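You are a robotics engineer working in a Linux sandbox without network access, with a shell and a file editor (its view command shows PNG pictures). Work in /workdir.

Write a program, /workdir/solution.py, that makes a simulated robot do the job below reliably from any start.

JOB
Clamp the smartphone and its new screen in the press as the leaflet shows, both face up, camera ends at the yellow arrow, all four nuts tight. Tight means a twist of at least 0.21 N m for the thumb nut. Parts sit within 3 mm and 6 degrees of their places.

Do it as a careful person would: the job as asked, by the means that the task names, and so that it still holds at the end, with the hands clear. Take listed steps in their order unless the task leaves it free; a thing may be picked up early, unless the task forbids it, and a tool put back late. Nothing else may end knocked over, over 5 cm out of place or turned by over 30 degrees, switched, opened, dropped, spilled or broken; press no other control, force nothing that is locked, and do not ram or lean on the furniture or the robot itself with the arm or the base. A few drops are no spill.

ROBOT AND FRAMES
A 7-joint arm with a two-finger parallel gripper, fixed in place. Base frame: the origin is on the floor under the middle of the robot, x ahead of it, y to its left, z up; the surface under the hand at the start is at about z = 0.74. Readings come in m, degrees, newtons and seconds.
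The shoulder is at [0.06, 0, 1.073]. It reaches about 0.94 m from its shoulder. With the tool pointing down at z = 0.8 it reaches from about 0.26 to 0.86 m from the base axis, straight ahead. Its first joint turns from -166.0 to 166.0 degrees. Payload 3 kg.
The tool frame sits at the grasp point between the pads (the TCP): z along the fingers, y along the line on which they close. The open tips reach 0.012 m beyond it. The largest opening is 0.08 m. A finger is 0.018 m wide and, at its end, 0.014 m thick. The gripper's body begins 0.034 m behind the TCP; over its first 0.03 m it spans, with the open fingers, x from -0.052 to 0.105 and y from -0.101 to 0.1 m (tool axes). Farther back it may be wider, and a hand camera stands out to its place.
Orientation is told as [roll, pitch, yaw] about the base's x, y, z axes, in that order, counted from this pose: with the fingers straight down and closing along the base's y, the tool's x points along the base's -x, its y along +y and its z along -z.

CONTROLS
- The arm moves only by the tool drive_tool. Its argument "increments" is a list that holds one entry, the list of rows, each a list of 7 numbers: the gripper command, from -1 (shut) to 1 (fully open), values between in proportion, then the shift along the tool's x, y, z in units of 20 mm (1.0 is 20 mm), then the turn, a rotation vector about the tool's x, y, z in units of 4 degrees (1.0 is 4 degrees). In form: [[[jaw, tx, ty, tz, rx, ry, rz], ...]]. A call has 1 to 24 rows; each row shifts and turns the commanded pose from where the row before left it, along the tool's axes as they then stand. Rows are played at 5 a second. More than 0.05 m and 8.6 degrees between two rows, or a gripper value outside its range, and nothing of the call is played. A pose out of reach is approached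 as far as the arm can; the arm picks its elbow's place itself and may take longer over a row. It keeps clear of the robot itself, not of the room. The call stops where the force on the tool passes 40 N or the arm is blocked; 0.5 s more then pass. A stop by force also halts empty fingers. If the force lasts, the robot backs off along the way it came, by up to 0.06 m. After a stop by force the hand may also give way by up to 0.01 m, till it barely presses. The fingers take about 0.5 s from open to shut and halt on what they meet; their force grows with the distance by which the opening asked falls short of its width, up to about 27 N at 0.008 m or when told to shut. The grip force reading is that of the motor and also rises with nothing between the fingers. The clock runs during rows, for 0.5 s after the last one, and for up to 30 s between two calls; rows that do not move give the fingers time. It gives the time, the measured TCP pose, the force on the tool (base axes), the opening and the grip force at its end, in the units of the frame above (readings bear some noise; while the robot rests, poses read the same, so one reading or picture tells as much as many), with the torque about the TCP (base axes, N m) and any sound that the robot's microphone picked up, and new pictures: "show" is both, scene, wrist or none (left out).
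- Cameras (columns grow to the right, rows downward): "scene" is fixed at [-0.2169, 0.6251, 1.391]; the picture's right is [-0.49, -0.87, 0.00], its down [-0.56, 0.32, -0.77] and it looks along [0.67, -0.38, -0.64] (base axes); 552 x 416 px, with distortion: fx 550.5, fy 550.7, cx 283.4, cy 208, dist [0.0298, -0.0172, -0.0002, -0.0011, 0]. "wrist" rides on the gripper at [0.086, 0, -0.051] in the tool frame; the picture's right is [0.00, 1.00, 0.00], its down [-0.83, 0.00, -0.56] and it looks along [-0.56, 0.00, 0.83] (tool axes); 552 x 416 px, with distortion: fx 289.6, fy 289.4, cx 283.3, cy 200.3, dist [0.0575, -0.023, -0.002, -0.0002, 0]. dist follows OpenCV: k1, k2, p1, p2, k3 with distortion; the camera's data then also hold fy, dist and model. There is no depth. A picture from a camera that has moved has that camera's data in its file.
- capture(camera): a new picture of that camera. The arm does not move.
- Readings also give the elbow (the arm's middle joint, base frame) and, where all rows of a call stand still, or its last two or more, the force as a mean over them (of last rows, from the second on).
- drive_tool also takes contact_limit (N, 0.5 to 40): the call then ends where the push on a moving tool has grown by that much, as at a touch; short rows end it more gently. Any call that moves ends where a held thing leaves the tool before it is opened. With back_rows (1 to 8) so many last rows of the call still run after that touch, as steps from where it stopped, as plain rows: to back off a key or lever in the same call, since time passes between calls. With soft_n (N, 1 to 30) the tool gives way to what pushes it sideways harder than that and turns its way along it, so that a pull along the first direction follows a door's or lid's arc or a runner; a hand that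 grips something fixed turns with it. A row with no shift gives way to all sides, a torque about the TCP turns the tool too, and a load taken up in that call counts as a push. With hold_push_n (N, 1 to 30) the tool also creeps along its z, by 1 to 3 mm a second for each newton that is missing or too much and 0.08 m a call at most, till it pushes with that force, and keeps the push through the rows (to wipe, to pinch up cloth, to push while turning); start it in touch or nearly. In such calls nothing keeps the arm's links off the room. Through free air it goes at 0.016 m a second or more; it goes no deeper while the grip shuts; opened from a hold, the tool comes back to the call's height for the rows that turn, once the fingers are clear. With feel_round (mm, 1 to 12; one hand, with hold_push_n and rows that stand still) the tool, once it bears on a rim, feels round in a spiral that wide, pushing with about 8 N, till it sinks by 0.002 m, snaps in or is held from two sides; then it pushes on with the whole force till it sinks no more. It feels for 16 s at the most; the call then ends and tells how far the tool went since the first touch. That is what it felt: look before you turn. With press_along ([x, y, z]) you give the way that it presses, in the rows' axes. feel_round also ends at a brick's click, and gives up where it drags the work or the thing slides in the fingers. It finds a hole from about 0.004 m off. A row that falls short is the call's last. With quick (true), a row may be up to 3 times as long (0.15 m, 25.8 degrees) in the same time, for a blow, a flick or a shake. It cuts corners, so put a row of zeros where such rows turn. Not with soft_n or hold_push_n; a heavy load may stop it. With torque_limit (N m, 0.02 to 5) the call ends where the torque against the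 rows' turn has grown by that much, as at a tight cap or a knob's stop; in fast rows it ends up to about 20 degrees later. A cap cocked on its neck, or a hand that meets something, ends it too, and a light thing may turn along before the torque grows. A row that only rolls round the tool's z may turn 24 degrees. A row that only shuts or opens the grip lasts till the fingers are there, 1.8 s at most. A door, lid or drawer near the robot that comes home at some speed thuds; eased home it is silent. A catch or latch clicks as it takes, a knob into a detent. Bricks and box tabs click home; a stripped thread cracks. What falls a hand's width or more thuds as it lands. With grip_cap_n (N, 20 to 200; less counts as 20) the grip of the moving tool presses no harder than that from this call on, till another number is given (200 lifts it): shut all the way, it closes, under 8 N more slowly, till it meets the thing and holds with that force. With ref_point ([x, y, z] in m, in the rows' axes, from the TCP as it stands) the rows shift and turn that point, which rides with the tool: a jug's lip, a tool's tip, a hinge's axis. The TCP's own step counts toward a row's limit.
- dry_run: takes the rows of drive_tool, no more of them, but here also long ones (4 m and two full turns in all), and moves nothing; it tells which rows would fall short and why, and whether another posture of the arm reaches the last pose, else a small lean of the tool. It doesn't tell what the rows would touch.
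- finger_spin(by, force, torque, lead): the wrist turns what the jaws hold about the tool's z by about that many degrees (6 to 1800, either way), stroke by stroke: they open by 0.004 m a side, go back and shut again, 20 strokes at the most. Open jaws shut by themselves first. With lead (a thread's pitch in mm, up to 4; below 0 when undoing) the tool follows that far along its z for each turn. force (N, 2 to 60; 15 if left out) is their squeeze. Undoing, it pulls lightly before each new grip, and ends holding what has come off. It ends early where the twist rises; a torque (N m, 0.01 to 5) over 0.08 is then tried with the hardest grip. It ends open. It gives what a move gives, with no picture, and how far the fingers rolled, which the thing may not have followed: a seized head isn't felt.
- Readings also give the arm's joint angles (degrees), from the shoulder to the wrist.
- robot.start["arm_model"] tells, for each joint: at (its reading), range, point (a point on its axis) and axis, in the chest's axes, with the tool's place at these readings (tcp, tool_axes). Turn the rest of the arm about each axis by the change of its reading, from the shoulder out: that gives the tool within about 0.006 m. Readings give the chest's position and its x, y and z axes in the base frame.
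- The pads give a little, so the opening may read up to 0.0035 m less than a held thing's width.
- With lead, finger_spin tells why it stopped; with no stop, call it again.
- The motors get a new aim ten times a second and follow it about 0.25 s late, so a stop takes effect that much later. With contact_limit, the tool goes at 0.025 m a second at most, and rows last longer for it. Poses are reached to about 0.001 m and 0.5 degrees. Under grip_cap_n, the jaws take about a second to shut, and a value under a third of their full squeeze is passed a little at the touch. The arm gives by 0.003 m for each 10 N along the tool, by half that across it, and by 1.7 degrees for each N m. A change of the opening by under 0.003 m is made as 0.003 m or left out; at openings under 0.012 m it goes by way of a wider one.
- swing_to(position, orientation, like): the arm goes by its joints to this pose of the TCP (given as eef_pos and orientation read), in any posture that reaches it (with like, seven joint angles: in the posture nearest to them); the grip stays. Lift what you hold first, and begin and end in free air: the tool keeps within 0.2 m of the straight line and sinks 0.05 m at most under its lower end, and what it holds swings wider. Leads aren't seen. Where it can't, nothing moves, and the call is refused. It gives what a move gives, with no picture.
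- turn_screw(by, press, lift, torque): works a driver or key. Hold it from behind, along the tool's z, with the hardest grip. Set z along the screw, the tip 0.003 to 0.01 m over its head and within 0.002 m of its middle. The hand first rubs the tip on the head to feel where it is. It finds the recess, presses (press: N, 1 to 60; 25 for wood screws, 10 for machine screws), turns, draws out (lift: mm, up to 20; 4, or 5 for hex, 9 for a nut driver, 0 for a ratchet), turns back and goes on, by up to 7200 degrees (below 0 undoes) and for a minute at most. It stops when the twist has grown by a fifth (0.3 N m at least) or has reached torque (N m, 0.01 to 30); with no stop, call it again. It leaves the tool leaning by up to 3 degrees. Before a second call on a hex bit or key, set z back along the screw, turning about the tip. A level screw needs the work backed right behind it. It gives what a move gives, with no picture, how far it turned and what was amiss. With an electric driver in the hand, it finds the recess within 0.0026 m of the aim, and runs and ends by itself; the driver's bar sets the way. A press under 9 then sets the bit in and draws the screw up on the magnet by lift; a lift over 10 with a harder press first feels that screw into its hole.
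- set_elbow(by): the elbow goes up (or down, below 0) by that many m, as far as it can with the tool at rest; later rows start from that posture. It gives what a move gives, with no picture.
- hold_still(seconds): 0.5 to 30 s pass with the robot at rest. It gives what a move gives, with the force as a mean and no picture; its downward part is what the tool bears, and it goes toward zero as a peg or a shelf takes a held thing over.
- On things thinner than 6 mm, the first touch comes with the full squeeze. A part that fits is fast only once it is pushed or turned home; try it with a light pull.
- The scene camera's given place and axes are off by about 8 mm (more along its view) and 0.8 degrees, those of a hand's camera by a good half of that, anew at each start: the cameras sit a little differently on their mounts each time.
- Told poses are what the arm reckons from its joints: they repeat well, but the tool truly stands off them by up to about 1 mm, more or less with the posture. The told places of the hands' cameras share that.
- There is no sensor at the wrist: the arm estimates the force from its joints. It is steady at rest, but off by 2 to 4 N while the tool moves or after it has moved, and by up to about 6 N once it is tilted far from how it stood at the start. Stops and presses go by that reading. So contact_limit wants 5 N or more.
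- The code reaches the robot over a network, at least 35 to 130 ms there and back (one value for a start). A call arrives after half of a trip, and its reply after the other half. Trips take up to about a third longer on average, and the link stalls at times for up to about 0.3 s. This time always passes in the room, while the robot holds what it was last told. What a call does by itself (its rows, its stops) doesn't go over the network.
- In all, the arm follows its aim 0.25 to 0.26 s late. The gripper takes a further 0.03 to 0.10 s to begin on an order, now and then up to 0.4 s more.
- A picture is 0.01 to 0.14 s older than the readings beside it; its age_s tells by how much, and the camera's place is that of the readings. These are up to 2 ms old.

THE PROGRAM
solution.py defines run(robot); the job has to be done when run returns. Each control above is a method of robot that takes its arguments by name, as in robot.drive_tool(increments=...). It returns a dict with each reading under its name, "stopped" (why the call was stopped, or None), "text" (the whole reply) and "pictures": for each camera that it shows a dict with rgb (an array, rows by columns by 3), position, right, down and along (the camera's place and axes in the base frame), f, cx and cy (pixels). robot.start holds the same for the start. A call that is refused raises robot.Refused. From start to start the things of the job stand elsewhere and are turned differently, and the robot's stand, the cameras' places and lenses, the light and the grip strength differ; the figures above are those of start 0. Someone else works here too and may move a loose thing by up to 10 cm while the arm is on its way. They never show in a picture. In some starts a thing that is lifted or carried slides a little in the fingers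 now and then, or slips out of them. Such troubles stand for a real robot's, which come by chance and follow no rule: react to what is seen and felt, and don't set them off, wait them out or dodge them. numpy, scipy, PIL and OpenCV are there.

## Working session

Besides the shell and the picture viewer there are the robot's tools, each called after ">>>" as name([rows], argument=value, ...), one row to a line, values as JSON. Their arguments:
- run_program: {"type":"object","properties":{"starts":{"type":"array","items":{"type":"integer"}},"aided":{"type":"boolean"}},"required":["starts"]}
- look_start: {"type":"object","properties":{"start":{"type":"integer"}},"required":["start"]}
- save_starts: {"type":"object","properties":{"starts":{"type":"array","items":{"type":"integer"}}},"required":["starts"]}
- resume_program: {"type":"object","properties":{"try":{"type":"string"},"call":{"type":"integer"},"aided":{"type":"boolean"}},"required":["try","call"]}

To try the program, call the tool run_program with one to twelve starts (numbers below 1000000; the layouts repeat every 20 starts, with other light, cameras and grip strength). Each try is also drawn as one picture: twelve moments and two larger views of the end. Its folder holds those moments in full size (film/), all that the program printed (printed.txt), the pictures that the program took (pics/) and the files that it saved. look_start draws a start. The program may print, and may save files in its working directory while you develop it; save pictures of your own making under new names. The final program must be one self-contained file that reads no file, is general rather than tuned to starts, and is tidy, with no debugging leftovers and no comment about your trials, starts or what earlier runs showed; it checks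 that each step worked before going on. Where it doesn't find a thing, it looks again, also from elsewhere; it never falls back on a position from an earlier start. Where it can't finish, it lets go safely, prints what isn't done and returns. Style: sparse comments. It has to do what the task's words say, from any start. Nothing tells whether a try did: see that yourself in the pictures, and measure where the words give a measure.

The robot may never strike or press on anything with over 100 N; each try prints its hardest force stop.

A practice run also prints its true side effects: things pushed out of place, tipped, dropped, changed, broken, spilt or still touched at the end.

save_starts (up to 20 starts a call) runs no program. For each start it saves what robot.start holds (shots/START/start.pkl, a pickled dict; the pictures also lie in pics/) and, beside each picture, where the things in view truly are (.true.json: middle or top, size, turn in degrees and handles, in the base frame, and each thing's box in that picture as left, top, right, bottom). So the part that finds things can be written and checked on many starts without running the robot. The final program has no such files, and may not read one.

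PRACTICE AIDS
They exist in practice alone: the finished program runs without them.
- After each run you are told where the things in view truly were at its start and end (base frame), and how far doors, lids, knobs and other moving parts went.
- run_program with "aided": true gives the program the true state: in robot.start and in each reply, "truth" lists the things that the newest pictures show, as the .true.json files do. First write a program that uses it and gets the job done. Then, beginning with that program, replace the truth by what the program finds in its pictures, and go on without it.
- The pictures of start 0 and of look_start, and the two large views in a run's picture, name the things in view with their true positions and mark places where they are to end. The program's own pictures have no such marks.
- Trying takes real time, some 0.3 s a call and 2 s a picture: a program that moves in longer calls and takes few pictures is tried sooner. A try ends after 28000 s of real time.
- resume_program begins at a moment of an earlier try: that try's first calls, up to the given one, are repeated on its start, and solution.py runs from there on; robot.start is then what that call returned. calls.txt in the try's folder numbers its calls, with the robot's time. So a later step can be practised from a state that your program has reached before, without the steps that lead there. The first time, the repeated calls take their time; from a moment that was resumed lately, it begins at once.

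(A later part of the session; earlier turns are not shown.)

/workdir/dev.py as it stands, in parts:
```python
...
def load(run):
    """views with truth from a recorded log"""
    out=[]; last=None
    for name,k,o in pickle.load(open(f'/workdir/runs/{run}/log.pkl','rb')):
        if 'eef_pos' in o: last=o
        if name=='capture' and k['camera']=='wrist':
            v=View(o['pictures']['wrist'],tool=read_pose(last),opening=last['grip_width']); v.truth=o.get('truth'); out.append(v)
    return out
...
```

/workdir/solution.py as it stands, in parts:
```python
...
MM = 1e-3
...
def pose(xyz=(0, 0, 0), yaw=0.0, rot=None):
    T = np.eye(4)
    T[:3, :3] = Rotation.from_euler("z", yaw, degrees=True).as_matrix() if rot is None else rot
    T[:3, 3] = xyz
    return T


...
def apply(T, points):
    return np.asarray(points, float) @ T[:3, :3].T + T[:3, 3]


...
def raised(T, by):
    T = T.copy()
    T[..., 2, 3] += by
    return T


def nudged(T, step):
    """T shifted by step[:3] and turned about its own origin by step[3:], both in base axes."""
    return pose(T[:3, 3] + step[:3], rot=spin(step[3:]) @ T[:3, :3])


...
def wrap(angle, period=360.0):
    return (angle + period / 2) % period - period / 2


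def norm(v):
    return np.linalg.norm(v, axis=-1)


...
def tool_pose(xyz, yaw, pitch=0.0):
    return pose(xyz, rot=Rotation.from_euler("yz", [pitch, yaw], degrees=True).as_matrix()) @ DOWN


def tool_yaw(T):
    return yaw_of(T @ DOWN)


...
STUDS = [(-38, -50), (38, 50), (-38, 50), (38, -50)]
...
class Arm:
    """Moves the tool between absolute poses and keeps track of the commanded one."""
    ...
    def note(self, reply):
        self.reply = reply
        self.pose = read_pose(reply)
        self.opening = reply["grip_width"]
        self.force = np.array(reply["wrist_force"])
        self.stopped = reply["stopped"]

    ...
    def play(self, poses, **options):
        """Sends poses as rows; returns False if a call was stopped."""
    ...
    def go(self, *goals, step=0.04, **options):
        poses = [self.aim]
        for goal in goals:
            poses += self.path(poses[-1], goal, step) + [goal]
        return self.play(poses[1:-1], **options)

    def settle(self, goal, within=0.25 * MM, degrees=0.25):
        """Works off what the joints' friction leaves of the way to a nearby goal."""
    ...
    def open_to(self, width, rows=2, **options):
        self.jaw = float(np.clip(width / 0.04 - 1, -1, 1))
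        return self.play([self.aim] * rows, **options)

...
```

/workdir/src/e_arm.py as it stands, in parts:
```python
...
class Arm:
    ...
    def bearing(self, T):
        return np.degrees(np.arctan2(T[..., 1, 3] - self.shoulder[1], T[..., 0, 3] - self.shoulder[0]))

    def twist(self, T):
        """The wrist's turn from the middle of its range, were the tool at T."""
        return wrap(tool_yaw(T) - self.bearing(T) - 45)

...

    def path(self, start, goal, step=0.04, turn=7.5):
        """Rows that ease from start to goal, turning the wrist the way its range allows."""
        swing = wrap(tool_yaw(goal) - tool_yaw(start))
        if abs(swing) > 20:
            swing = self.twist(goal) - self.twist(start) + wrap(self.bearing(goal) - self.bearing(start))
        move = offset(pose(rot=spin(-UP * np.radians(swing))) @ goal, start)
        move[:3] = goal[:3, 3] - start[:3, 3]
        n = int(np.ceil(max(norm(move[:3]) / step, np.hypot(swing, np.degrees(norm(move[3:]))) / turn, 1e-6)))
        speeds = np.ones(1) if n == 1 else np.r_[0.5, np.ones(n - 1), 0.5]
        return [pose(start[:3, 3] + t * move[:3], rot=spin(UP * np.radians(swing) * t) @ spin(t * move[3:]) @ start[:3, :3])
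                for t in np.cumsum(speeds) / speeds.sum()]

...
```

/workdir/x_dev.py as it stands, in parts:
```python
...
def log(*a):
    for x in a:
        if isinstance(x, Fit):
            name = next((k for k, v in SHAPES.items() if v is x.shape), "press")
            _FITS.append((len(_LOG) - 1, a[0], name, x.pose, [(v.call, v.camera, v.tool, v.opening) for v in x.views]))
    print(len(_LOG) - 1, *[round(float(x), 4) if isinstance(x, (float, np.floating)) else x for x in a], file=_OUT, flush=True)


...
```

View /workdir/runs/008_start20/film.png

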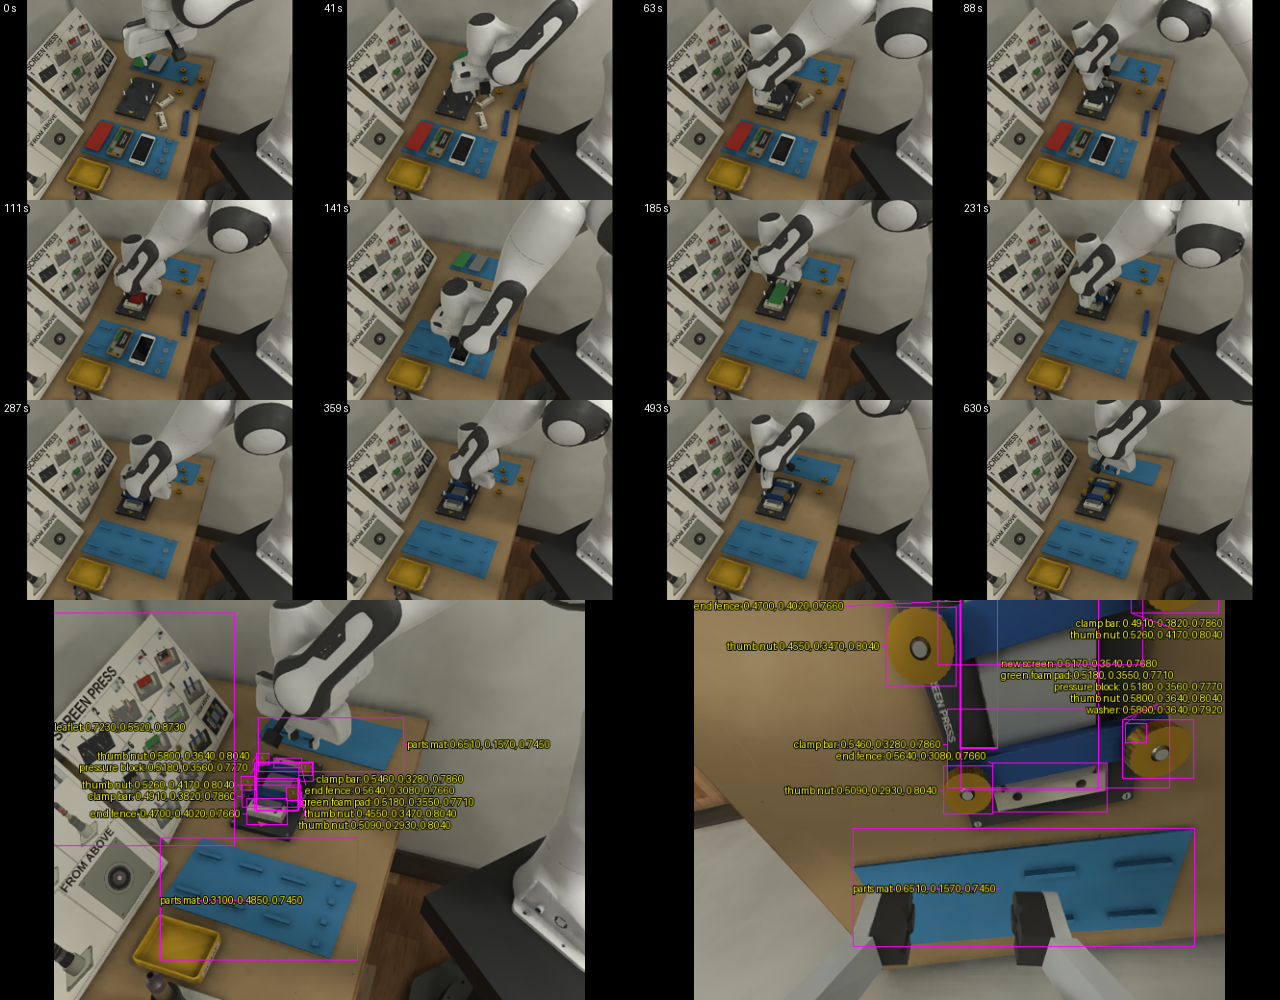

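```bash
cd /workdir && sed -n '398,406p' runs/008_start20/calls.txt | cut -c1-200; cat > x_spin.py <<'E'

def run(robot):
    a=Arm(robot)
    def show(r):
        a.note(r); a.aim=a.pose.copy()
        print({k:v for k,v in r.items() if k not in ('truth','pictures','text','joint angles','elbow','chest position','chest axes','wrist_force','arm_model')})
        print('  ',[l for l in r['text'].split('\n') if ':' not in l or 'stop' in l])
    for i in range(3):
        show(robot.finger_spin(by=1800,torque=0.3,lead=1.25))
        t=robot.capture(camera='wrist').get('truth',[])
        print([(x['centre'],x['yaw']) for x in t if x['name']=='thumb nut' and abs(x['centre'][1]-.293)<.01])
E
cat src/[a-e]_*.py x_spin.py > solution.py
```

```text
398 584.6 s drive_tool
399 585.4 s drive_tool
400 587.5 s drive_tool
401 587.6 s capture
402 627.8 s finger_spin
403 629.0 s drive_tool
404 630.3 s drive_tool
405 630.4 s capture
```

>>> resume_program(try="008_start20", call=401, aided=true)

```text
start 20: the program ran to its end; ended at 729 s after 6 calls; force stops 0; side effects: none; picture: runs/009_start20/film.png
truly, at the start (base frame, m): end fence middle [0.357, 0.33, 0.75], turned -104.0 degrees; end fence middle [0.441, 0.267, 0.75], turned -166.0 degrees; red silicone pad middle [0.402, 0.572, 0.753], turned -46.0 degrees; open smartphone middle [0.337, 0.51, 0.754], turned -46.0 degrees; new screen middle [0.273, 0.449, 0.752], turned -46.0 degrees; green foam pad middle [0.746, 0.238, 0.753], turned -50.0 degrees; pressure block middle [0.679, 0.181, 0.755], turned -50.0 degrees; clamp bar middle [0.388, 0.125, 0.745], turned 39.0 degrees; clamp bar middle [0.305, 0.246, 0.745], turned 52.0 degrees; washer middle [0.17, 0.438, 0.752], turned -46.0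 degrees; washer middle [0.199, 0.408, 0.752], turned -46.0 degrees; washer middle [0.228, 0.377, 0.752], turned -46.0 degrees; washer middle [0.257, 0.347, 0.752], turned -46.0 degrees; thumb nut middle [0.466, 0.185, 0.747], turned 141.0 degrees; thumb nut middle [0.576, 0.099, 0.751], turned 144.0 degrees; thumb nut middle [0.517, 0.125, 0.751], turned 127.0 degrees
truly, at the end (base frame, m): end fence middle [0.47, 0.402, 0.766], turned 135.0 degrees; end fence middle [0.564, 0.308, 0.766], turned -45.0 degrees; red silicone pad middle [0.517, 0.355, 0.758], turned -45.0 degrees; open smartphone middle [0.517, 0.356, 0.763], turned -45.0 degrees; new screen middle [0.517, 0.354, 0.768], turned -45.0 degrees; green foam pad middle [0.518, 0.355, 0.771], turned -45.0 degrees; pressure block middle [0.518, 0.356, 0.777], turned -45.0 degrees; clamp bar middle [0.491, 0.382, 0.786], turned -45.0 degrees; clamp bar middle [0.545, 0.328, 0.787], turned -45.0 degrees; washer middle [0.51, 0.292, 0.791], turned -92.0 degrees; washer middle [0.455, 0.347, 0.792], turned -77.0 degrees; washer middle [0.58, 0.363, 0.796], turned -77.0 degrees; thumb nut middle [0.526, 0.417, 0.804], turned 164.0 degrees; thumb nut middle [0.455, 0.347, 0.804], turned 171.0 degrees; thumb nut middle [0.509, 0.293, 0.799], turned -53.0 degrees; thumb nut middle [0.58, 0.364, 0.804], turned 89.0 degrees
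{'stopped': None, 'time': 650.0, 'eef_pos': [0.5092, 0.2934, 0.812], 'orientation': [-1.3, 0.1, -110.6], 'mean force': [0.8, 0.0, -0.3], 'torque': [-0.21, 0.08, 0.03], 'grip_width': 0.0416, 'grasp_force': 0.1, 'fingers rolled': 1130.0, 'strokes': 7}
   []
[([0.509, 0.293, 0.802], 84.0)]
{'stopped': 'the twist at the wrist rose to the torque asked for', 'time': 717.1, 'eef_pos': [0.5092, 0.2931, 0.8094], 'orientation': [0.8, 1.5, -1.6], 'mean force': [1.98, -0.88, 0.21], 'torque': [0.01, 0.28, -0.02], 'grip_width': 0.0416, 'grasp_force': 0.1, 'fingers rolled': 841.0, 'strokes': 7}
   ['stopped: the twist at the wrist rose to the torque asked for']
[([0.509, 0.293, 0.799], -47.0)]
{'stopped': 'the twist at the wrist rose to the torque asked for', 'time': 728.8, 'eef_pos': [0.5096, 0.293, 0.8094], 'orientation': [0.4, 1.4, -7.5], 'mean force': [1.6, 0.07, 0.35], 'torque': [-0.24, 0.15, 0.01], 'grip_width': 0.0416, 'grasp_force': 0.0, 'fingers rolled': 2.0, 'strokes': 2}
   ['stopped: the twist at the wrist rose to the torque asked for']
[([0.509, 0.293, 0.799], -53.0)]
```

```bash
cd /workdir && cat > x_spin.py <<'E'

def run(robot):
    a=Arm(robot); P=pose([.5173,.3557,.756],-45)
    def truth():
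        t=robot.capture(camera='scene').get('truth',[])
        o=[]
        for x,y in STUDS:
            c=apply(P,[x*MM,y*MM,0])
            o.append([(round(q['centre'][2]*1000-756),round(q['yaw'])) for q in t if q['name'] in('thumb nut','washer') and norm(q['centre'][:2]-c[:2])<.01])
        return o
    def spin_(k,z,**kw):
        x,y=STUDS[k]; T=tool_pose(apply(P,[x*MM,y*MM,z*MM]),0)
        a.jaw=.05; a.go(raised(a.aim,.04),raised(T,.04),T); a.settle(T,.4*MM,.5)
        t=a.reply['time']; r=robot.finger_spin(lead=1.25,**kw); a.note(r); a.aim=a.pose.copy()
        print(k,kw,r['stopped'],r['fingers rolled'],r['strokes'],round(r['time']-t),round(r['eef_pos'][2]*1000-756,1),r.get('sound'))
    for k in range(4): spin_(k,55,by=900)
    print(truth())
    for n in range(2):
        for k in range(4): spin_(k,53,by=270)
        print(truth())
    for n in range(3):
        for k in range(4): spin_(k,52,by=180,torque=.3)
        print(truth())
E
cat src/[a-e]_*.py x_spin.py > solution.py
```

```text
(no output)
```

>>> resume_program(try="008_start20", call=405, aided=true)

```text
start 20: the program ran to its end; ended at 1494 s after 112 calls; force stops 0; side effects: none; picture: runs/010_start20/film.png
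truly, at the start (base frame, m): end fence middle [0.357, 0.33, 0.75], turned -104.0 degrees; end fence middle [0.441, 0.267, 0.75], turned -166.0 degrees; red silicone pad middle [0.402, 0.572, 0.753], turned -46.0 degrees; open smartphone middle [0.337, 0.51, 0.754], turned -46.0 degrees; new screen middle [0.273, 0.449, 0.752], turned -46.0 degrees; green foam pad middle [0.746, 0.238, 0.753], turned -50.0 degrees; pressure block middle [0.679, 0.181, 0.755], turned -50.0 degrees; clamp bar middle [0.388, 0.125, 0.745], turned 39.0 degrees; clamp bar middle [0.305, 0.246, 0.745], turned 52.0 degrees; washer middle [0.17, 0.438, 0.752], turned -46.0 degrees; washer middle [0.199, 0.408, 0.752], turned -46.0 degrees; washer middle [0.228, 0.377, 0.752], turned -46.0 degrees; washer middle [0.257, 0.347, 0.752], turned -46.0 degrees; thumb nut middle [0.466, 0.185, 0.747], turned 141.0 degrees; thumb nut middle [0.576, 0.099, 0.751], turned 144.0 degrees; thumb nut middle [0.517, 0.125, 0.751], turned 127.0 degrees
truly, at the end (base frame, m): end fence middle [0.47, 0.402, 0.766], turned 135.0 degrees; end fence middle [0.564, 0.308, 0.766], turned -45.0 degrees; red silicone pad middle [0.517, 0.355, 0.758], turned -45.0 degrees; open smartphone middle [0.517, 0.356, 0.763], turned -45.0 degrees; new screen middle [0.517, 0.354, 0.768], turned -45.0 degrees; green foam pad middle [0.518, 0.355, 0.771], turned -45.0 degrees; pressure block middle [0.518, 0.356, 0.777], turned -45.0 degrees; clamp bar middle [0.492, 0.382, 0.786], turned -45.0 degrees; clamp bar middle [0.545, 0.328, 0.786], turned -45.0 degrees; washer middle [0.509, 0.293, 0.792], turned -92.0 degrees; washer middle [0.455, 0.347, 0.792], turned -78.0 degrees; thumb nut middle [0.526, 0.417,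 0.8], turned 116.0 degrees; thumb nut middle [0.455, 0.347, 0.8], turned 124.0 degrees; thumb nut middle [0.509, 0.293, 0.8], turned 87.0 degrees; parts mat middle [0.651, 0.157, 0.745], turned -50.0 degrees; parts mat middle [0.31, 0.485, 0.745], turned -46.0 degrees
0 {'by': 900} None 900.0 7 60 52.0 None
1 {'by': 900} None 900.0 7 60 51.8 None
2 {'by': 900} None 900.0 7 61 53.5 None
3 {'by': 900} None 900.0 7 60 51.4 None
[[(44, -14)], [(36, -77), (44, -91)], [(44, -15)], [(44, -44)]]
0 {'by': 270} it turns too hard, or the strokes slip, at about 0.31 N m 221.0 5 32 52.4 None
1 {'by': 270} it turns too hard, or the strokes slip, at about 0.38 N m 233.0 5 33 52.0 None
2 {'by': 270} None 270.0 3 19 53.0 None
3 {'by': 270} None 270.0 6 40 52.9 None
[[(44, 124)], [(36, -78), (44, 52)], [(44, 132)], [(44, 88)]]
0 {'by': 270} it turns too hard, or the strokes slip, at about 0.42 N m 49.0 3 21 52.7 None
1 {'by': 270} None 270.0 5 36 53.1 None
2 {'by': 270} None 270.0 4 31 53.5 None
3 {'by': 270} None 270.0 5 33 53.7 None
[[(44, 124)], [(36, -78), (44, 51)], [(44, 116)], [(44, 87)]]
0 {'by': 180, 'torque': 0.3} None 180.0 3 20 51.3 None
1 {'by': 180, 'torque': 0.3} None 180.0 4 27 52.3 None
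2 {'by': 180, 'torque': 0.3} None 180.0 3 18 51.7 None
3 {'by': 180, 'torque': 0.3} None 180.0 5 35 53.3 None
[[(44, 124)], [(36, -78), (44, 50)], [(44, 116)], [(44, 87)]]
0 {'by': 180, 'torque': 0.3} None 180.0 3 19 51.1 None
1 {'by': 180, 'torque': 0.3} the twist at the wrist rose to the torque asked for 59.0 2 15 52.5 None
2 {'by': 180, 'torque': 0.3} the twist at the wrist rose to the torque asked for 21.0 2 13 52.5 None
3 {'by': 180, 'torque': 0.3} None 180.0 3 19 51.1 None
[[(44, 124)], [(36, -78), (44, 50)], [(44, 116)], [(44, 87)]]
0 {'by': 180, 'torque': 0.3} None 180.0 4 28 51.9 None
1 {'by': 180, 'torque': 0.3} None 180.0 3 20 52.6 None
2 {'by': 180, 'torque': 0.3} the twist at the wrist rose to the torque asked for 21.0 2 13 52.2 None
3 {'by': 180, 'torque': 0.3} None 180.0 3 19 52.3 None
[[(44, 124)], [(36, -78), (44, 50)], [(44, 116)], [(44, 87)]]
```

```bash
cd /workdir && cat runs/010_start20/printed.txt | head -12
```

```text
0 {'by': 900} None 900.0 7 60 52.0 None
1 {'by': 900} None 900.0 7 60 51.8 None
2 {'by': 900} None 900.0 7 61 53.5 None
3 {'by': 900} None 900.0 7 60 51.4 None
[[(44, -14)], [(36, -77), (44, -91)], [(44, -15)], [(44, -44)]]
0 {'by': 270} it turns too hard, or the strokes slip, at about 0.31 N m 221.0 5 32 52.4 None
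1 {'by': 270} it turns too hard, or the strokes slip, at about 0.38 N m 233.0 5 33 52.0 None
2 {'by': 270} None 270.0 3 19 53.0 None
3 {'by': 270} None 270.0 6 40 52.9 None
[[(44, 124)], [(36, -78), (44, 52)], [(44, 132)], [(44, 88)]]
0 {'by': 270} it turns too hard, or the strokes slip, at about 0.42 N m 49.0 3 21 52.7 None
1 {'by': 270} None 270.0 5 36 53.1 None
```

```bash
cd /workdir && grep -n finger_spin runs/010_start20/calls.txt | head -12; cat > x_spin.py <<'E'

def run(robot):
    a=Arm(robot); P=pose([.5173,.3557,.756],-45)
    def truth(k):
        t=robot.capture(camera='scene').get('truth',[])+robot.capture(camera='wrist').get('truth',[])
        x,y=STUDS[k]; c=apply(P,[x*MM,y*MM,0])
        return [round(q['yaw']) for q in t if q['name'] in('thumb nut',) and norm(q['centre'][:2]-c[:2])<.01][:1]
    def at(k,z):
        x,y=STUDS[k]; T=tool_pose(apply(P,[x*MM,y*MM,z*MM]),120)
        a.jaw=.05; a.go(raised(a.aim,.04),raised(T,.04),T); a.settle(T,.4*MM,.5)
    def roll(deg,n,label):
        out=[]
        for i in range(n):
            T=a.aim@pose(yaw=deg); a.play([T,T,T]); out.append(f"{a.reply['torque'][2]:.2f}")
        print(label,' '.join(out),'yaw',round(tool_yaw(a.pose),1),round(tool_yaw(a.aim),1),a.reply['grasp_force'],a.opening,a.force)
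    for k in range(4):
        at(k,52.5); print('nut',k,truth(k),a.reply['torque'])
        a.open_to(0,5); print(a.reply['torque'],a.reply['grasp_force'])
        roll(24,7,'fast'); print(truth(k))
        roll(6,14,'slow'); print(truth(k))
        a.open_to(.042,3); print(a.reply['torque'],truth(k))
    for k in range(4):
        at(k,52.5); print('nut',k,truth(k),a.reply['torque'])
        a.open_to(0,5)
        roll(3,10,'again'); print(truth(k))
        if k==3: roll(-3,16,'undo'); print(truth(k))
        a.open_to(.042,3)
E
cat src/[a-e]_*.py x_spin.py > solution.py
```

```text
326:326 421.3 s finger_spin
348:348 492.7 s finger_spin
376:376 559.5 s finger_spin
402:402 627.8 s finger_spin
408:408 695.9 s finger_spin
410:410 758.8 s finger_spin
418:418 827.3 s finger_spin
426:426 895.7 s finger_spin
429:429 931.1 s finger_spin
431:431 968.3 s finger_spin
433:433 991.2 s finger_spin
438:438 1038.8 s finger_spin
```

>>> resume_program(try="010_start20", call=426, aided=true)

```text
start 20: the program crashed; ended at 896 s after 0 calls; force stops 0; side effects: none; picture: runs/011_start20/film.png
truly, at the start (base frame, m): end fence middle [0.357, 0.33, 0.75], turned -104.0 degrees; end fence middle [0.441, 0.267, 0.75], turned -166.0 degrees; red silicone pad middle [0.402, 0.572, 0.753], turned -46.0 degrees; open smartphone middle [0.337, 0.51, 0.754], turned -46.0 degrees; new screen middle [0.273, 0.449, 0.752], turned -46.0 degrees; green foam pad middle [0.746, 0.238, 0.753], turned -50.0 degrees; pressure block middle [0.679, 0.181, 0.755], turned -50.0 degrees; clamp bar middle [0.388, 0.125, 0.745], turned 39.0 degrees; clamp bar middle [0.305, 0.246, 0.745], turned 52.0 degrees; washer middle [0.17, 0.438, 0.752], turned -46.0 degrees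; washer middle [0.199, 0.408, 0.752], turned -46.0 degrees; washer middle [0.228, 0.377, 0.752], turned -46.0 degrees; washer middle [0.257, 0.347, 0.752], turned -46.0 degrees; thumb nut middle [0.466, 0.185, 0.747], turned 141.0 degrees; thumb nut middle [0.576, 0.099, 0.751], turned 144.0 degrees; thumb nut middle [0.517, 0.125, 0.751], turned 127.0 degrees
truly, at the end (base frame, m): end fence middle [0.47, 0.402, 0.766], turned 135.0 degrees; end fence middle [0.564, 0.308, 0.766], turned -45.0 degrees; red silicone pad middle [0.517, 0.355, 0.758], turned -45.0 degrees; open smartphone middle [0.517, 0.356, 0.763], turned -45.0 degrees; new screen middle [0.517, 0.354, 0.768], turned -45.0 degrees; green foam pad middle [0.518, 0.355, 0.771], turned -45.0 degrees; pressure block middle [0.518, 0.356, 0.777], turned -45.0 degrees; clamp bar middle [0.491, 0.382, 0.786], turned -45.0 degrees; clamp bar middle [0.546, 0.328, 0.786], turned -45.0 degrees; washer middle [0.51, 0.293, 0.792], turned -91.0 degrees; washer middle [0.455, 0.347, 0.792], turned -77.0 degrees; thumb nut middle [0.526, 0.417, 0.8], turned -15.0 degrees; thumb nut middle [0.455, 0.347, 0.8], turned -14.0 degrees; thumb nut middle [0.509, 0.293, 0.8], turned -44.0 degrees; parts mat middle [0.651, 0.157, 0.745], turned -50.0 degrees; parts mat middle [0.31, 0.485, 0.745], turned -46.0 degrees
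Traceback (most recent call last):
  File "solution.py", line 706, in run
    a=Arm(robot); P=pose([.5173,.3557,.756],-45)
  File "solution.py", line 624, in __init__
    self.told_mount = inv(self.pose) @ View(robot.start["pictures"]["wrist"]).told
                                            ~~~~~~~~~~~~~~~~~~~~~~~^^^^^^^^^
KeyError: 'wrist'
```

```bash
cd /workdir && sed -i 's/^    a=Arm(robot); P=/    robot.start["pictures"]=robot.capture(camera="wrist")["pictures"]; a=Arm(robot); P=/' x_spin.py && cat src/[a-e]_*.py x_spin.py > solution.py
```

```text
(no output)
```

>>> resume_program(try="010_start20", call=426, aided=true)

```text
start 20: the program crashed; ended at 936 s after 36 calls; force stops 0; side effects: none; picture: runs/012_start20/film.png
truly, at the start (base frame, m): end fence middle [0.357, 0.33, 0.75], turned -104.0 degrees; end fence middle [0.441, 0.267, 0.75], turned -166.0 degrees; red silicone pad middle [0.402, 0.572, 0.753], turned -46.0 degrees; open smartphone middle [0.337, 0.51, 0.754], turned -46.0 degrees; new screen middle [0.273, 0.449, 0.752], turned -46.0 degrees; green foam pad middle [0.746, 0.238, 0.753], turned -50.0 degrees; pressure block middle [0.679, 0.181, 0.755], turned -50.0 degrees; clamp bar middle [0.388, 0.125, 0.745], turned 39.0 degrees; clamp bar middle [0.305, 0.246, 0.745], turned 52.0 degrees; washer middle [0.17, 0.438, 0.752], turned -46.0 degrees; washer middle [0.199, 0.408, 0.752], turned -46.0 degrees; washer middle [0.228, 0.377, 0.752], turned -46.0 degrees; washer middle [0.257, 0.347, 0.752], turned -46.0 degrees; thumb nut middle [0.466, 0.185, 0.747], turned 141.0 degrees; thumb nut middle [0.576, 0.099, 0.751], turned 144.0 degrees; thumb nut middle [0.517, 0.125, 0.751], turned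 127.0 degrees
truly, at the end (base frame, m): end fence middle [0.47, 0.402, 0.766], turned 135.0 degrees; end fence middle [0.564, 0.308, 0.766], turned -45.0 degrees; open smartphone middle [0.517, 0.356, 0.763], turned -45.0 degrees; pressure block middle [0.518, 0.356, 0.777], turned -45.0 degrees; clamp bar middle [0.492, 0.382, 0.786], turned -45.0 degrees; clamp bar middle [0.545, 0.328, 0.786], turned -45.0 degrees; washer middle [0.51, 0.293, 0.792], turned -91.0 degrees; thumb nut middle [0.526, 0.417, 0.8], turned -15.0 degrees; thumb nut middle [0.455, 0.347, 0.8], turned 113.0 degrees; thumb nut middle [0.509, 0.293, 0.8], turned -44.0 degrees; thumb nut middle [0.58, 0.364, 0.8], turned -91.0 degrees; parts mat middle [0.31, 0.485, 0.745], turned -46.0 degrees; parts mat middle [0.651, 0.157, 0.745], turned -50.0 degrees; leaflet middle [0.723, 0.552, 0.873], turned -38.0 degrees; scrap tray middle [0.266, 0.649, 0.754], turned -45.0 degrees; collar nut middle [0.15, 0.673, 0.856], turned -45.0 degrees
nut 0 [-14] [-0.22, -0.1, 0.1]
[-0.2, -0.04, 0.09] 32.7
fast 0.08 0.05 0.01 0.01 0.07 0.17 0.04 yaw -47.8 -48.0 33.1 0.0267 [0.4 0.7 2.4]
[178]
slow 0.19 0.16 0.22 0.13 0.15 0.17 0.20 0.32 0.21 0.28 0.31 0.15 -0.03 -0.05 yaw -125.3 -125.3 32.7 0.0271 [-1.9 -2.6 -2. ]
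[113]
[-0.23, 0.11, 0.05] [113]
Traceback (most recent call last):
  File "solution.py", line 720, in run
    at(k,52.5); print('nut',k,truth(k),a.reply['torque'])
    ~~^^^^^^^^
  File "solution.py", line 713, in at
    a.jaw=.05; a.go(raised(a.aim,.04),raised(T,.04),T); a.settle(T,.4*MM,.5)
                                                        ~~~~~~~~^^^^^^^^^^^^
  File "solution.py", line 686, in settle
    if not self.play([nudged(self.aim, 0.8 * error)]):
           ~~~~~~~~~^^^^^^^^^^^^^^^^^^^^^^^^^^^^^^^^^
  File "solution.py", line 655, in play
    self.note(self.robot.drive_tool(increments=[rows], **options))
              ~~~~~~~~~~~~~~~~~~~~~^^^^^^^^^^^^^^^^^^^^^^^^^^^^^^
Refused: row 1 steps farther than a row can; nothing moved
```

```bash
cd /workdir && python3 - <<'E'
import pickle,numpy as np
s=pickle.load(open('shots/0/start.pkl','rb'))
for k,v in s['arm_model'].items(): print(k,v)
L,F=pickle.load(open('runs/008_start20/log.pkl','rb'))
last=None
for i,(n,k,o) in enumerate(L):
    if 'eef_pos' in o and n!='capture':
        p=o['eef_pos']; y=o['orientation'][2]; b=np.degrees(np.arctan2(p[1],p[0]-.06))
        if last is None or abs(y-last)>15: print(i,np.round(p,2),y,round(y-b),o['joint angles'])
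        last=y
E
tail -8 runs/012_start20/calls.txt
```

```text
at [59.68, -3.93, 1.83, 120.87, 0.09, 63.03, 61.37]
range [[-164.0, 164.0], [-99.0, 99.0], [-164.0, 164.0], [6.0, 174.0], [-164.0, 164.0], [-33.0, 179.0], [-209.0, 119.0]]
point [[0.06, 0.0, 0.0], [0.06, 0.0, 0.0], [0.0491, -0.0187, 0.3153], [0.0883, 0.0536, 0.3209], [0.2697, 0.3872, 0.2205], [0.2697, 0.3872, 0.2205], [0.3118, 0.4645, 0.1135]]
axis [[0.0, 0.0, 1.0], [-0.8632, 0.5048, 0.0], [-0.0346, -0.0592, 0.9976], [-0.8788, 0.4771, -0.0022], [0.4262, 0.783, -0.4531], [-0.8785, 0.4778, -0.0008], [0.001, 0.0001, -1.0]]
slides [False, False, False, False, False, False, False]
tcp [0.3119, 0.4646, 0.0135]
tool_axes [[-1.0, -0.0016, -0.001], [-0.0016, 1.0, 0.0001], [0.001, 0.0001, -1.0]]
0 [0.33 0.34 1.1 ] 0.0 -52 [59.6, -21.7, -6.9, 136.7, -2.8, 64.9, 54.3]
1 [0.5  0.27 1.16] 32.5 0 [50.2, 17.4, -22.0, 81.0, 4.3, 116.9, -4.5]
5 [0.5  0.36 0.89] -25.1 -64 [66.0, 21.8, -28.0, 120.4, 20.4, 43.7, 49.4]
7 [0.49 0.32 0.89] 45.2 8 [53.6, 12.7, -15.3, 137.6, 13.6, 19.9, -18.7]
9 [0.57 0.3  0.91] 135.2 104 [30.8, 21.1, -2.4, 114.2, 14.9, 48.9, -117.0]
13 [0.63 0.23 1.01] 45.1 23 [42.4, 41.0, -24.9, 69.7, 1.3, 103.3, -26.7]
17 [0.35 0.33 0.91] 165.9 118 [72.3, -3.0, -24.9, 148.8, -1.2, 33.5, -117.5]
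25 [0.47 0.41 0.84] 45.1 0 [84.6, 32.6, -39.3, 120.2, 33.9, 38.4, -22.9]
39 [0.44 0.26 0.86] 104.6 70 [60.5, 9.4, -26.1, 145.5, 42.9, 27.6, -108.4]
46 [0.58 0.31 0.84] -135.2 -166 [48.9, 36.0, -18.8, 102.7, 8.8, 57.6, -198.4]
61 [0.4  0.57 0.86] 133.8 75 [83.1, 38.5, -26.7, 100.2, 22.3, 45.6, -87.9]
184 [0.49 0.38 0.84] 45.4 4 [80.7, 33.0, -38.9, 119.7, 33.7, 38.7, -26.3]
198 [0.3  0.25 0.85] 142.7 98 [90.1, -7.1, -49.2, 165.3, -16.8, 20.2, -85.7]
206 [0.54 0.33 0.84] 45.2 11 [81.3, 39.1, -47.8, 117.1, 43.0, 42.6, -38.8]
220 [0.2  0.41 0.86] 165.0 94 [112.2, 6.1, -39.5, 149.9, 9.9, 26.7, -101.1]
231 [0.45 0.35 0.83] 135.2 94 [85.3, 27.1, -41.2, 130.9, 32.1, 31.9, -115.8]
245 [0.23 0.38 0.86] 60.2 -6 [132.3, 6.4, -63.7, 152.8, 13.8, 26.0, -4.1]
254 [0.58 0.36 0.83] 30.1 -5 [76.5, 45.6, -45.6, 105.5, 44.3, 48.0, -22.1]
263 [0.26 0.35 0.86] 119.9 59 [107.1, 1.3, -46.1, 155.7, 3.2, 24.4, -61.8]
286 [0.17 0.44 0.86] 164.9 89 [109.0, 8.8, -31.7, 146.0, 11.7, 27.6, -97.7]
294 [0.51 0.29 0.83] 119.9 87 [76.2, 28.8, -40.8, 128.4, 33.6, 33.7, -109.7]
321 [0.45 0.35 0.84] 149.9 108 [76.4, 23.3, -33.0, 131.5, 25.3, 30.8, -126.3]
326 [0.46 0.35 0.81] -30.2 -71 [64.1, 24.8, -20.8, 131.5, 21.8, 25.8, 55.6]
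330 [0.49 0.05 0.86] 30.0 23 [44.0, 6.3, -35.2, 150.6, 8.0, 24.7, -28.4]
337 [0.58 0.37 0.84] 60.1 25 [53.9, 34.9, -19.7, 107.8, 16.5, 40.1, -35.3]
352 [0.47 0.19 0.85] 105.0 80 [15.2, 7.4, 8.9, 148.6, -3.0, 22.8, -78.2]
365 [0.53 0.42 0.84] 120.0 78 [29.4, 33.1, 13.1, 109.4, -11.4, 39.4, -70.6]
376 [0.53 0.42 0.81] -61.1 -103 [53.6, 36.0, -12.2, 108.8, 12.7, 37.5, 94.6]
380 [0.52 0.14 0.89] 94.6 77 [19.0, 7.0, -1.5, 139.7, -0.6, 35.1, -76.6]
391 [0.51 0.29 0.84] 120.3 87 [26.2, 20.8, 6.6, 129.8, -5.0, 29.8, -83.6]
402 [0.51 0.29 0.81] -60.3 -93 [54.1, 26.0, -19.5, 128.4, 18.3, 29.0, 80.5]
454 930.0 s drive_tool
455 930.8 s drive_tool
456 930.9 s capture
457 931.0 s capture
458 934.0 s drive_tool
459 934.1 s capture
460 934.2 s capture
461 935.8 s drive_tool
```

```bash
cd /workdir && python3 - <<'E'
s=open('src/e_arm.py').read()
s=s.replace('''    def path(self, start, goal, step=0.04, turn=7.5):
        """Rows that ease from start to goal, turning the wrist the way its range allows."""
        swing = wrap(tool_yaw(goal) - tool_yaw(start))
        if abs(swing) > 20:
            swing = self.twist(goal) - self.twist(start) + wrap(self.bearing(goal) - self.bearing(start))
''','''    def path(self, start, goal, step=0.04, turn=7.5):
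        """Rows that ease from start to goal, turning the wrist the way its range allows."""
        swing = wrap(tool_yaw(goal) - tool_yaw(start))
        if abs(swing) > 20:
            now = -45 - self.reply["joint angles"][6]
            swing = (self.twist(goal) - now - wrap(self.twist(start) - now)
                     + wrap(self.bearing(goal) - self.bearing(start)))
''')
s=s.replace('''            if not self.play([nudged(self.aim, 0.8 * error)]):
                break
''','''            if norm(error[:3]) > 0.01 or norm(error[3:]) > 0.1 or not self.play([nudged(self.aim, 0.8 * error)]):
                break
''')
open('src/e_arm.py','w').write(s)
s=open('x_spin.py').read()
s=s[:s.index('    for k in range(4):\n        at(k,52.5)')].replace(',120)',',190)')
s+='''    for k in range(4):
        at(k,52.5); print('nut',k,truth(k),a.reply['torque'])
        a.open_to(0,5); print(a.reply['torque'],a.reply['grasp_force'])
        roll(23,8,'fast'); print(truth(k))
        for j in range(4):
            roll(4,5,'slow'); print(truth(k))
        a.open_to(.042,3); print(a.reply['torque'],truth(k))
    for k in range(4):
        at(k,52.5); print('nut',k,truth(k),a.reply['torque'])
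        roll(5,8,'free')
        a.open_to(0,5)
        roll(5,12,'again'); print(truth(k))
        if k==3: roll(-3,16,'undo'); print(truth(k))
        a.open_to(.042,3)
'''
open('x_spin.py','w').write(s)
E
cat src/[a-e]_*.py x_spin.py > solution.py
```

```text
(no output)
```

>>> resume_program(try="010_start20", call=426, aided=true)

```text
start 20: the program ran to its end; ended at 1263 s after 336 calls; force stops 0; side effects: none; picture: runs/013_start20/film.png
truly, at the start (base frame, m): end fence middle [0.357, 0.33, 0.75], turned -104.0 degrees; end fence middle [0.441, 0.267, 0.75], turned -166.0 degrees; red silicone pad middle [0.402, 0.572, 0.753], turned -46.0 degrees; open smartphone middle [0.337, 0.51, 0.754], turned -46.0 degrees; new screen middle [0.273, 0.449, 0.752], turned -46.0 degrees; green foam pad middle [0.746, 0.238, 0.753], turned -50.0 degrees; pressure block middle [0.679, 0.181, 0.755], turned -50.0 degrees; clamp bar middle [0.388, 0.125, 0.745], turned 39.0 degrees; clamp bar middle [0.305, 0.246, 0.745], turned 52.0 degrees; washer middle [0.17, 0.438, 0.752], turned -46.0 degrees; washer middle [0.199, 0.408, 0.752], turned -46.0 degrees; washer middle [0.228, 0.377, 0.752], turned -46.0 degrees; washer middle [0.257, 0.347, 0.752], turned -46.0 degrees; thumb nut middle [0.466, 0.185, 0.747], turned 141.0 degrees; thumb nut middle [0.576, 0.099, 0.751], turned 144.0 degrees; thumb nut middle [0.517, 0.125, 0.751], turned 127.0 degrees
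truly, at the end (base frame, m): end fence middle [0.47, 0.402, 0.766], turned 135.0 degrees; end fence middle [0.564, 0.308, 0.766], turned -45.0 degrees; red silicone pad middle [0.517, 0.355, 0.758], turned -45.0 degrees; new screen middle [0.517, 0.354, 0.768], turned -45.0 degrees; green foam pad middle [0.517, 0.355, 0.771], turned -45.0 degrees; pressure block middle [0.517, 0.356, 0.777], turned -45.0 degrees; clamp bar middle [0.491, 0.382, 0.786], turned -45.0 degrees; clamp bar middle [0.545, 0.329, 0.786], turned -45.0 degrees; washer middle [0.509, 0.293, 0.792], turned -92.0 degrees; washer middle [0.455, 0.346, 0.792], turned -77.0 degrees; washer middle [0.579, 0.364, 0.792], turned -78.0 degrees; washer middle [0.525, 0.417, 0.792], turned -61.0 degrees; thumb nut middle [0.526, 0.417, 0.8], turned 105.0 degrees; thumb nut middle [0.455, 0.347, 0.8], turned 99.0 degrees; thumb nut middle [0.509, 0.293, 0.8], turned 120.0 degrees; thumb nut middle [0.58, 0.364, 0.8], turned 30.0 degrees
33.4
fast -0.02 -0.03 0.02 0.00 -0.06 0.06 0.16 0.07 yaw 6.3 6.1 32.5 0.0267 [1.6 0.3 0. ]
[84]
slow 0.17 -0.04 0.04 0.09 0.31 yaw -13.7 -13.9 33.0 0.0267 [ 1.6 -0.1  0.4]
[64]
slow 0.22 0.20 0.27 0.14 0.15 yaw -33.6 -33.9 32.7 0.0267 [1.6 0.5 1. ]
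[45]
slow 0.21 0.16 0.23 0.22 0.22 yaw -53.7 -53.9 33.3 0.0271 [ 0.4 -0.7  1.2]
[31]
slow 0.30 0.08 0.13 -0.01 0.12 yaw -73.8 -73.9 32.9 0.0264 [1.2 0.3 0.3]
[30]
[-0.23, 0.18, 0.07] [30]
nut 2 [-15] [-0.09, 0.09, 0.08]
[-0.1, 0.08, 0.05] 32.8
fast 0.06 -0.04 0.10 0.11 -0.03 0.04 0.15 0.23 yaw 6.0 6.3 31.3 0.0267 [-1.1  1.9  2.4]
[170]
slow 0.17 0.16 0.20 0.19 0.24 yaw -13.8 -13.7 31.2 0.0264 [-1.9 -0.4  1.4]
[151]
slow 0.18 0.27 0.21 0.32 0.35 yaw -33.4 -33.7 31.3 0.0267 [-0.2  2.9  0.8]
[134]
slow 0.46 0.35 0.49 0.32 0.34 yaw -53.6 -53.7 32.8 0.0271 [-0.7  0.9  0.9]
[120]
slow 0.18 0.12 0.17 0.11 0.09 yaw -73.6 -73.7 31.9 0.0267 [-2.4 -0.7  2. ]
[119]
[-0.24, 0.17, 0.03] [119]
nut 3 [-44] [-0.26, 0.08, 0.11]
[-0.26, 0.09, 0.12] 32.9
fast 0.21 0.13 0.19 0.15 0.16 0.14 0.18 0.02 yaw 5.5 6.0 31.2 0.0267 [ 0.2 -0.7  1.3]
[139]
slow 0.26 0.27 0.30 0.09 0.21 yaw -14.3 -14.0 31.4 0.0264 [0.7 0.5 2.1]
[120]
slow 0.21 0.22 0.18 0.31 0.22 yaw -34.2 -34.0 31.6 0.0264 [0.7 0.4 1.7]
[101]
slow 0.37 0.35 0.24 0.35 0.46 yaw -53.8 -54.0 31.8 0.0267 [ 0.4 -0.2  0.6]
[84]
slow 0.45 0.44 0.38 0.45 0.25 yaw -74.2 -74.0 33.4 0.0271 [ 2.3  0.6 -0.7]
[76]
[-0.18, 0.19, 0.04] [76]
nut 0 [99] [-0.14, 0.2, 0.22]
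free 0.19 0.10 0.11 0.06 -0.03 0.03 0.00 0.02 yaw 150.2 150.5 0.1 0.0422 [0.2 1.4 0.9]
again 0.13 0.28 0.17 0.27 0.20 0.06 0.21 0.34 0.22 0.30 0.17 0.19 yaw 90.3 90.5 32.8 0.0271 [ 0.1 -2.5  2.2]
[99]
nut 1 [30] [-0.23, 0.03, 0.14]
free 0.06 0.05 0.05 0.06 0.08 -0.04 0.01 0.03 yaw 150.1 150.4 0.0 0.0419 [ 1.6 -0.5  0.6]
again 0.13 0.05 0.30 0.27 0.31 0.30 0.09 0.02 0.32 0.42 0.19 0.28 yaw 90.3 90.4 33.0 0.0271 [2.  0.4 1. ]
[30]
nut 2 [120] [0.02, 0.27, 0.07]
free 0.00 -0.05 0.10 0.13 0.04 0.03 -0.09 0.05 yaw 150.1 150.6 0.0 0.0422 [0.3 1.1 0.5]
again 0.15 -0.01 -0.03 0.19 0.35 0.30 0.38 0.29 0.28 0.09 0.05 0.16 yaw 90.5 90.6 32.3 0.0267 [6.4 1.5 1.8]
[105]
nut 3 [76] [-0.17, 0.14, 0.09]
free 0.09 0.03 0.04 0.02 0.02 0.07 0.04 0.02 yaw 150.1 150.6 0.1 0.0416 [1.7 0.1 1.7]
again 0.31 0.23 0.15 0.16 0.14 0.14 0.25 0.37 0.19 -0.03 -0.07 0.23 yaw 90.5 90.6 33.0 0.0264 [0.8 0.4 2.8]
[75]
undo -0.16 -0.22 -0.14 -0.31 -0.08 -0.03 -0.10 -0.11 -0.06 -0.09 -0.09 -0.16 0.02 -0.01 0.02 -0.08 yaw 137.8 138.6 33.5 0.0267 [3.  2.  1.7]
[120]
```

```bash
cd /workdir && cat runs/013_start20/printed.txt | tr '\n' '|' | sed 's/|\[/ [/g' | tr '|' '\n' | cut -c1-170
```

```text
nut 0 [-14] [-0.22, -0.05, -0.06] [-0.24, -0.11, -0.08] 32.3
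fast -0.04 0.02 0.00 -0.10 0.06 0.04 0.06 -0.05 yaw 5.8 6.0 33.0 0.0267 [ 0.9 -0.1 -3.1] [167]
slow 0.09 0.12 0.08 0.08 0.11 yaw -13.9 -14.0 33.1 0.0267 [ 4.3 -0.5 -0.6] [153]
slow 0.10 0.05 0.16 0.19 0.17 yaw -33.6 -34.0 33.3 0.0267 [ 2.6 -0.7  0.5] [133]
slow 0.23 0.24 0.28 0.21 0.15 yaw -53.8 -54.0 33.0 0.0267 [0.8 0.3 0.6] [113]
slow 0.22 0.22 0.20 0.21 0.20 yaw -73.6 -74.0 33.4 0.0271 [1.  0.5 1.3] [99] [-0.22, 0.07, 0.08] [99]
nut 1 [-91] [-0.31, 0.07, 0.04] [-0.34, 0.15, 0.0] 33.4
fast -0.02 -0.03 0.02 0.00 -0.06 0.06 0.16 0.07 yaw 6.3 6.1 32.5 0.0267 [1.6 0.3 0. ] [84]
slow 0.17 -0.04 0.04 0.09 0.31 yaw -13.7 -13.9 33.0 0.0267 [ 1.6 -0.1  0.4] [64]
slow 0.22 0.20 0.27 0.14 0.15 yaw -33.6 -33.9 32.7 0.0267 [1.6 0.5 1. ] [45]
slow 0.21 0.16 0.23 0.22 0.22 yaw -53.7 -53.9 33.3 0.0271 [ 0.4 -0.7  1.2] [31]
slow 0.30 0.08 0.13 -0.01 0.12 yaw -73.8 -73.9 32.9 0.0264 [1.2 0.3 0.3] [30] [-0.23, 0.18, 0.07] [30]
nut 2 [-15] [-0.09, 0.09, 0.08] [-0.1, 0.08, 0.05] 32.8
fast 0.06 -0.04 0.10 0.11 -0.03 0.04 0.15 0.23 yaw 6.0 6.3 31.3 0.0267 [-1.1  1.9  2.4] [170]
slow 0.17 0.16 0.20 0.19 0.24 yaw -13.8 -13.7 31.2 0.0264 [-1.9 -0.4  1.4] [151]
slow 0.18 0.27 0.21 0.32 0.35 yaw -33.4 -33.7 31.3 0.0267 [-0.2  2.9  0.8] [134]
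slow 0.46 0.35 0.49 0.32 0.34 yaw -53.6 -53.7 32.8 0.0271 [-0.7  0.9  0.9] [120]
slow 0.18 0.12 0.17 0.11 0.09 yaw -73.6 -73.7 31.9 0.0267 [-2.4 -0.7  2. ] [119] [-0.24, 0.17, 0.03] [119]
nut 3 [-44] [-0.26, 0.08, 0.11] [-0.26, 0.09, 0.12] 32.9
fast 0.21 0.13 0.19 0.15 0.16 0.14 0.18 0.02 yaw 5.5 6.0 31.2 0.0267 [ 0.2 -0.7  1.3] [139]
slow 0.26 0.27 0.30 0.09 0.21 yaw -14.3 -14.0 31.4 0.0264 [0.7 0.5 2.1] [120]
slow 0.21 0.22 0.18 0.31 0.22 yaw -34.2 -34.0 31.6 0.0264 [0.7 0.4 1.7] [101]
slow 0.37 0.35 0.24 0.35 0.46 yaw -53.8 -54.0 31.8 0.0267 [ 0.4 -0.2  0.6] [84]
slow 0.45 0.44 0.38 0.45 0.25 yaw -74.2 -74.0 33.4 0.0271 [ 2.3  0.6 -0.7] [76] [-0.18, 0.19, 0.04] [76]
nut 0 [99] [-0.14, 0.2, 0.22]
free 0.19 0.10 0.11 0.06 -0.03 0.03 0.00 0.02 yaw 150.2 150.5 0.1 0.0422 [0.2 1.4 0.9]
again 0.13 0.28 0.17 0.27 0.20 0.06 0.21 0.34 0.22 0.30 0.17 0.19 yaw 90.3 90.5 32.8 0.0271 [ 0.1 -2.5  2.2] [99]
nut 1 [30] [-0.23, 0.03, 0.14]
free 0.06 0.05 0.05 0.06 0.08 -0.04 0.01 0.03 yaw 150.1 150.4 0.0 0.0419 [ 1.6 -0.5  0.6]
again 0.13 0.05 0.30 0.27 0.31 0.30 0.09 0.02 0.32 0.42 0.19 0.28 yaw 90.3 90.4 33.0 0.0271 [2.  0.4 1. ] [30]
nut 2 [120] [0.02, 0.27, 0.07]
free 0.00 -0.05 0.10 0.13 0.04 0.03 -0.09 0.05 yaw 150.1 150.6 0.0 0.0422 [0.3 1.1 0.5]
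again 0.15 -0.01 -0.03 0.19 0.35 0.30 0.38 0.29 0.28 0.09 0.05 0.16 yaw 90.5 90.6 32.3 0.0267 [6.4 1.5 1.8] [105]
nut 3 [76] [-0.17, 0.14, 0.09]
free 0.09 0.03 0.04 0.02 0.02 0.07 0.04 0.02 yaw 150.1 150.6 0.1 0.0416 [1.7 0.1 1.7]
again 0.31 0.23 0.15 0.16 0.14 0.14 0.25 0.37 0.19 -0.03 -0.07 0.23 yaw 90.5 90.6 33.0 0.0264 [0.8 0.4 2.8] [75]
undo -0.16 -0.22 -0.14 -0.31 -0.08 -0.03 -0.10 -0.11 -0.06 -0.09 -0.09 -0.16 0.02 -0.01 0.02 -0.08 yaw 137.8 138.6 33.5 0.0267 [3.  2.  1.7] [120]
```

```bash
cd /workdir && tail -3 runs/013_start20/calls.txt && python3 - <<'E'
s=open('x_spin.py').read()
s=s[:s.index('    for k in range(4):\n        at(k,52.5)')]
s+='''    import pickle
    out={}
    def sweep(name,n,steps=10):
        rows=[]
        for j in range(n):
            for d in (4,-4):
                for i in range(steps):
                    T=a.aim@pose(yaw=d); a.play([T,T]); rows.append((d,tool_yaw(a.pose),a.reply['torque'][2],*a.force))
        out[name]=np.array(rows)
    at(3,51); print(truth(3))
    a.go(a.aim@pose(yaw=60))
    sweep('free',5)
    a.open_to(0,5)
    sweep('held',7); print(truth(3))
    a.open_to(.042,3)
    pickle.dump(out,open('out.pkl','wb'))
'''
open('x_spin.py','w').write(s)
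E
cat src/[a-e]_*.py x_spin.py > solution.py
```

```text
760 1261.4 s capture
761 1261.5 s capture
762 1262.9 s drive_tool
```

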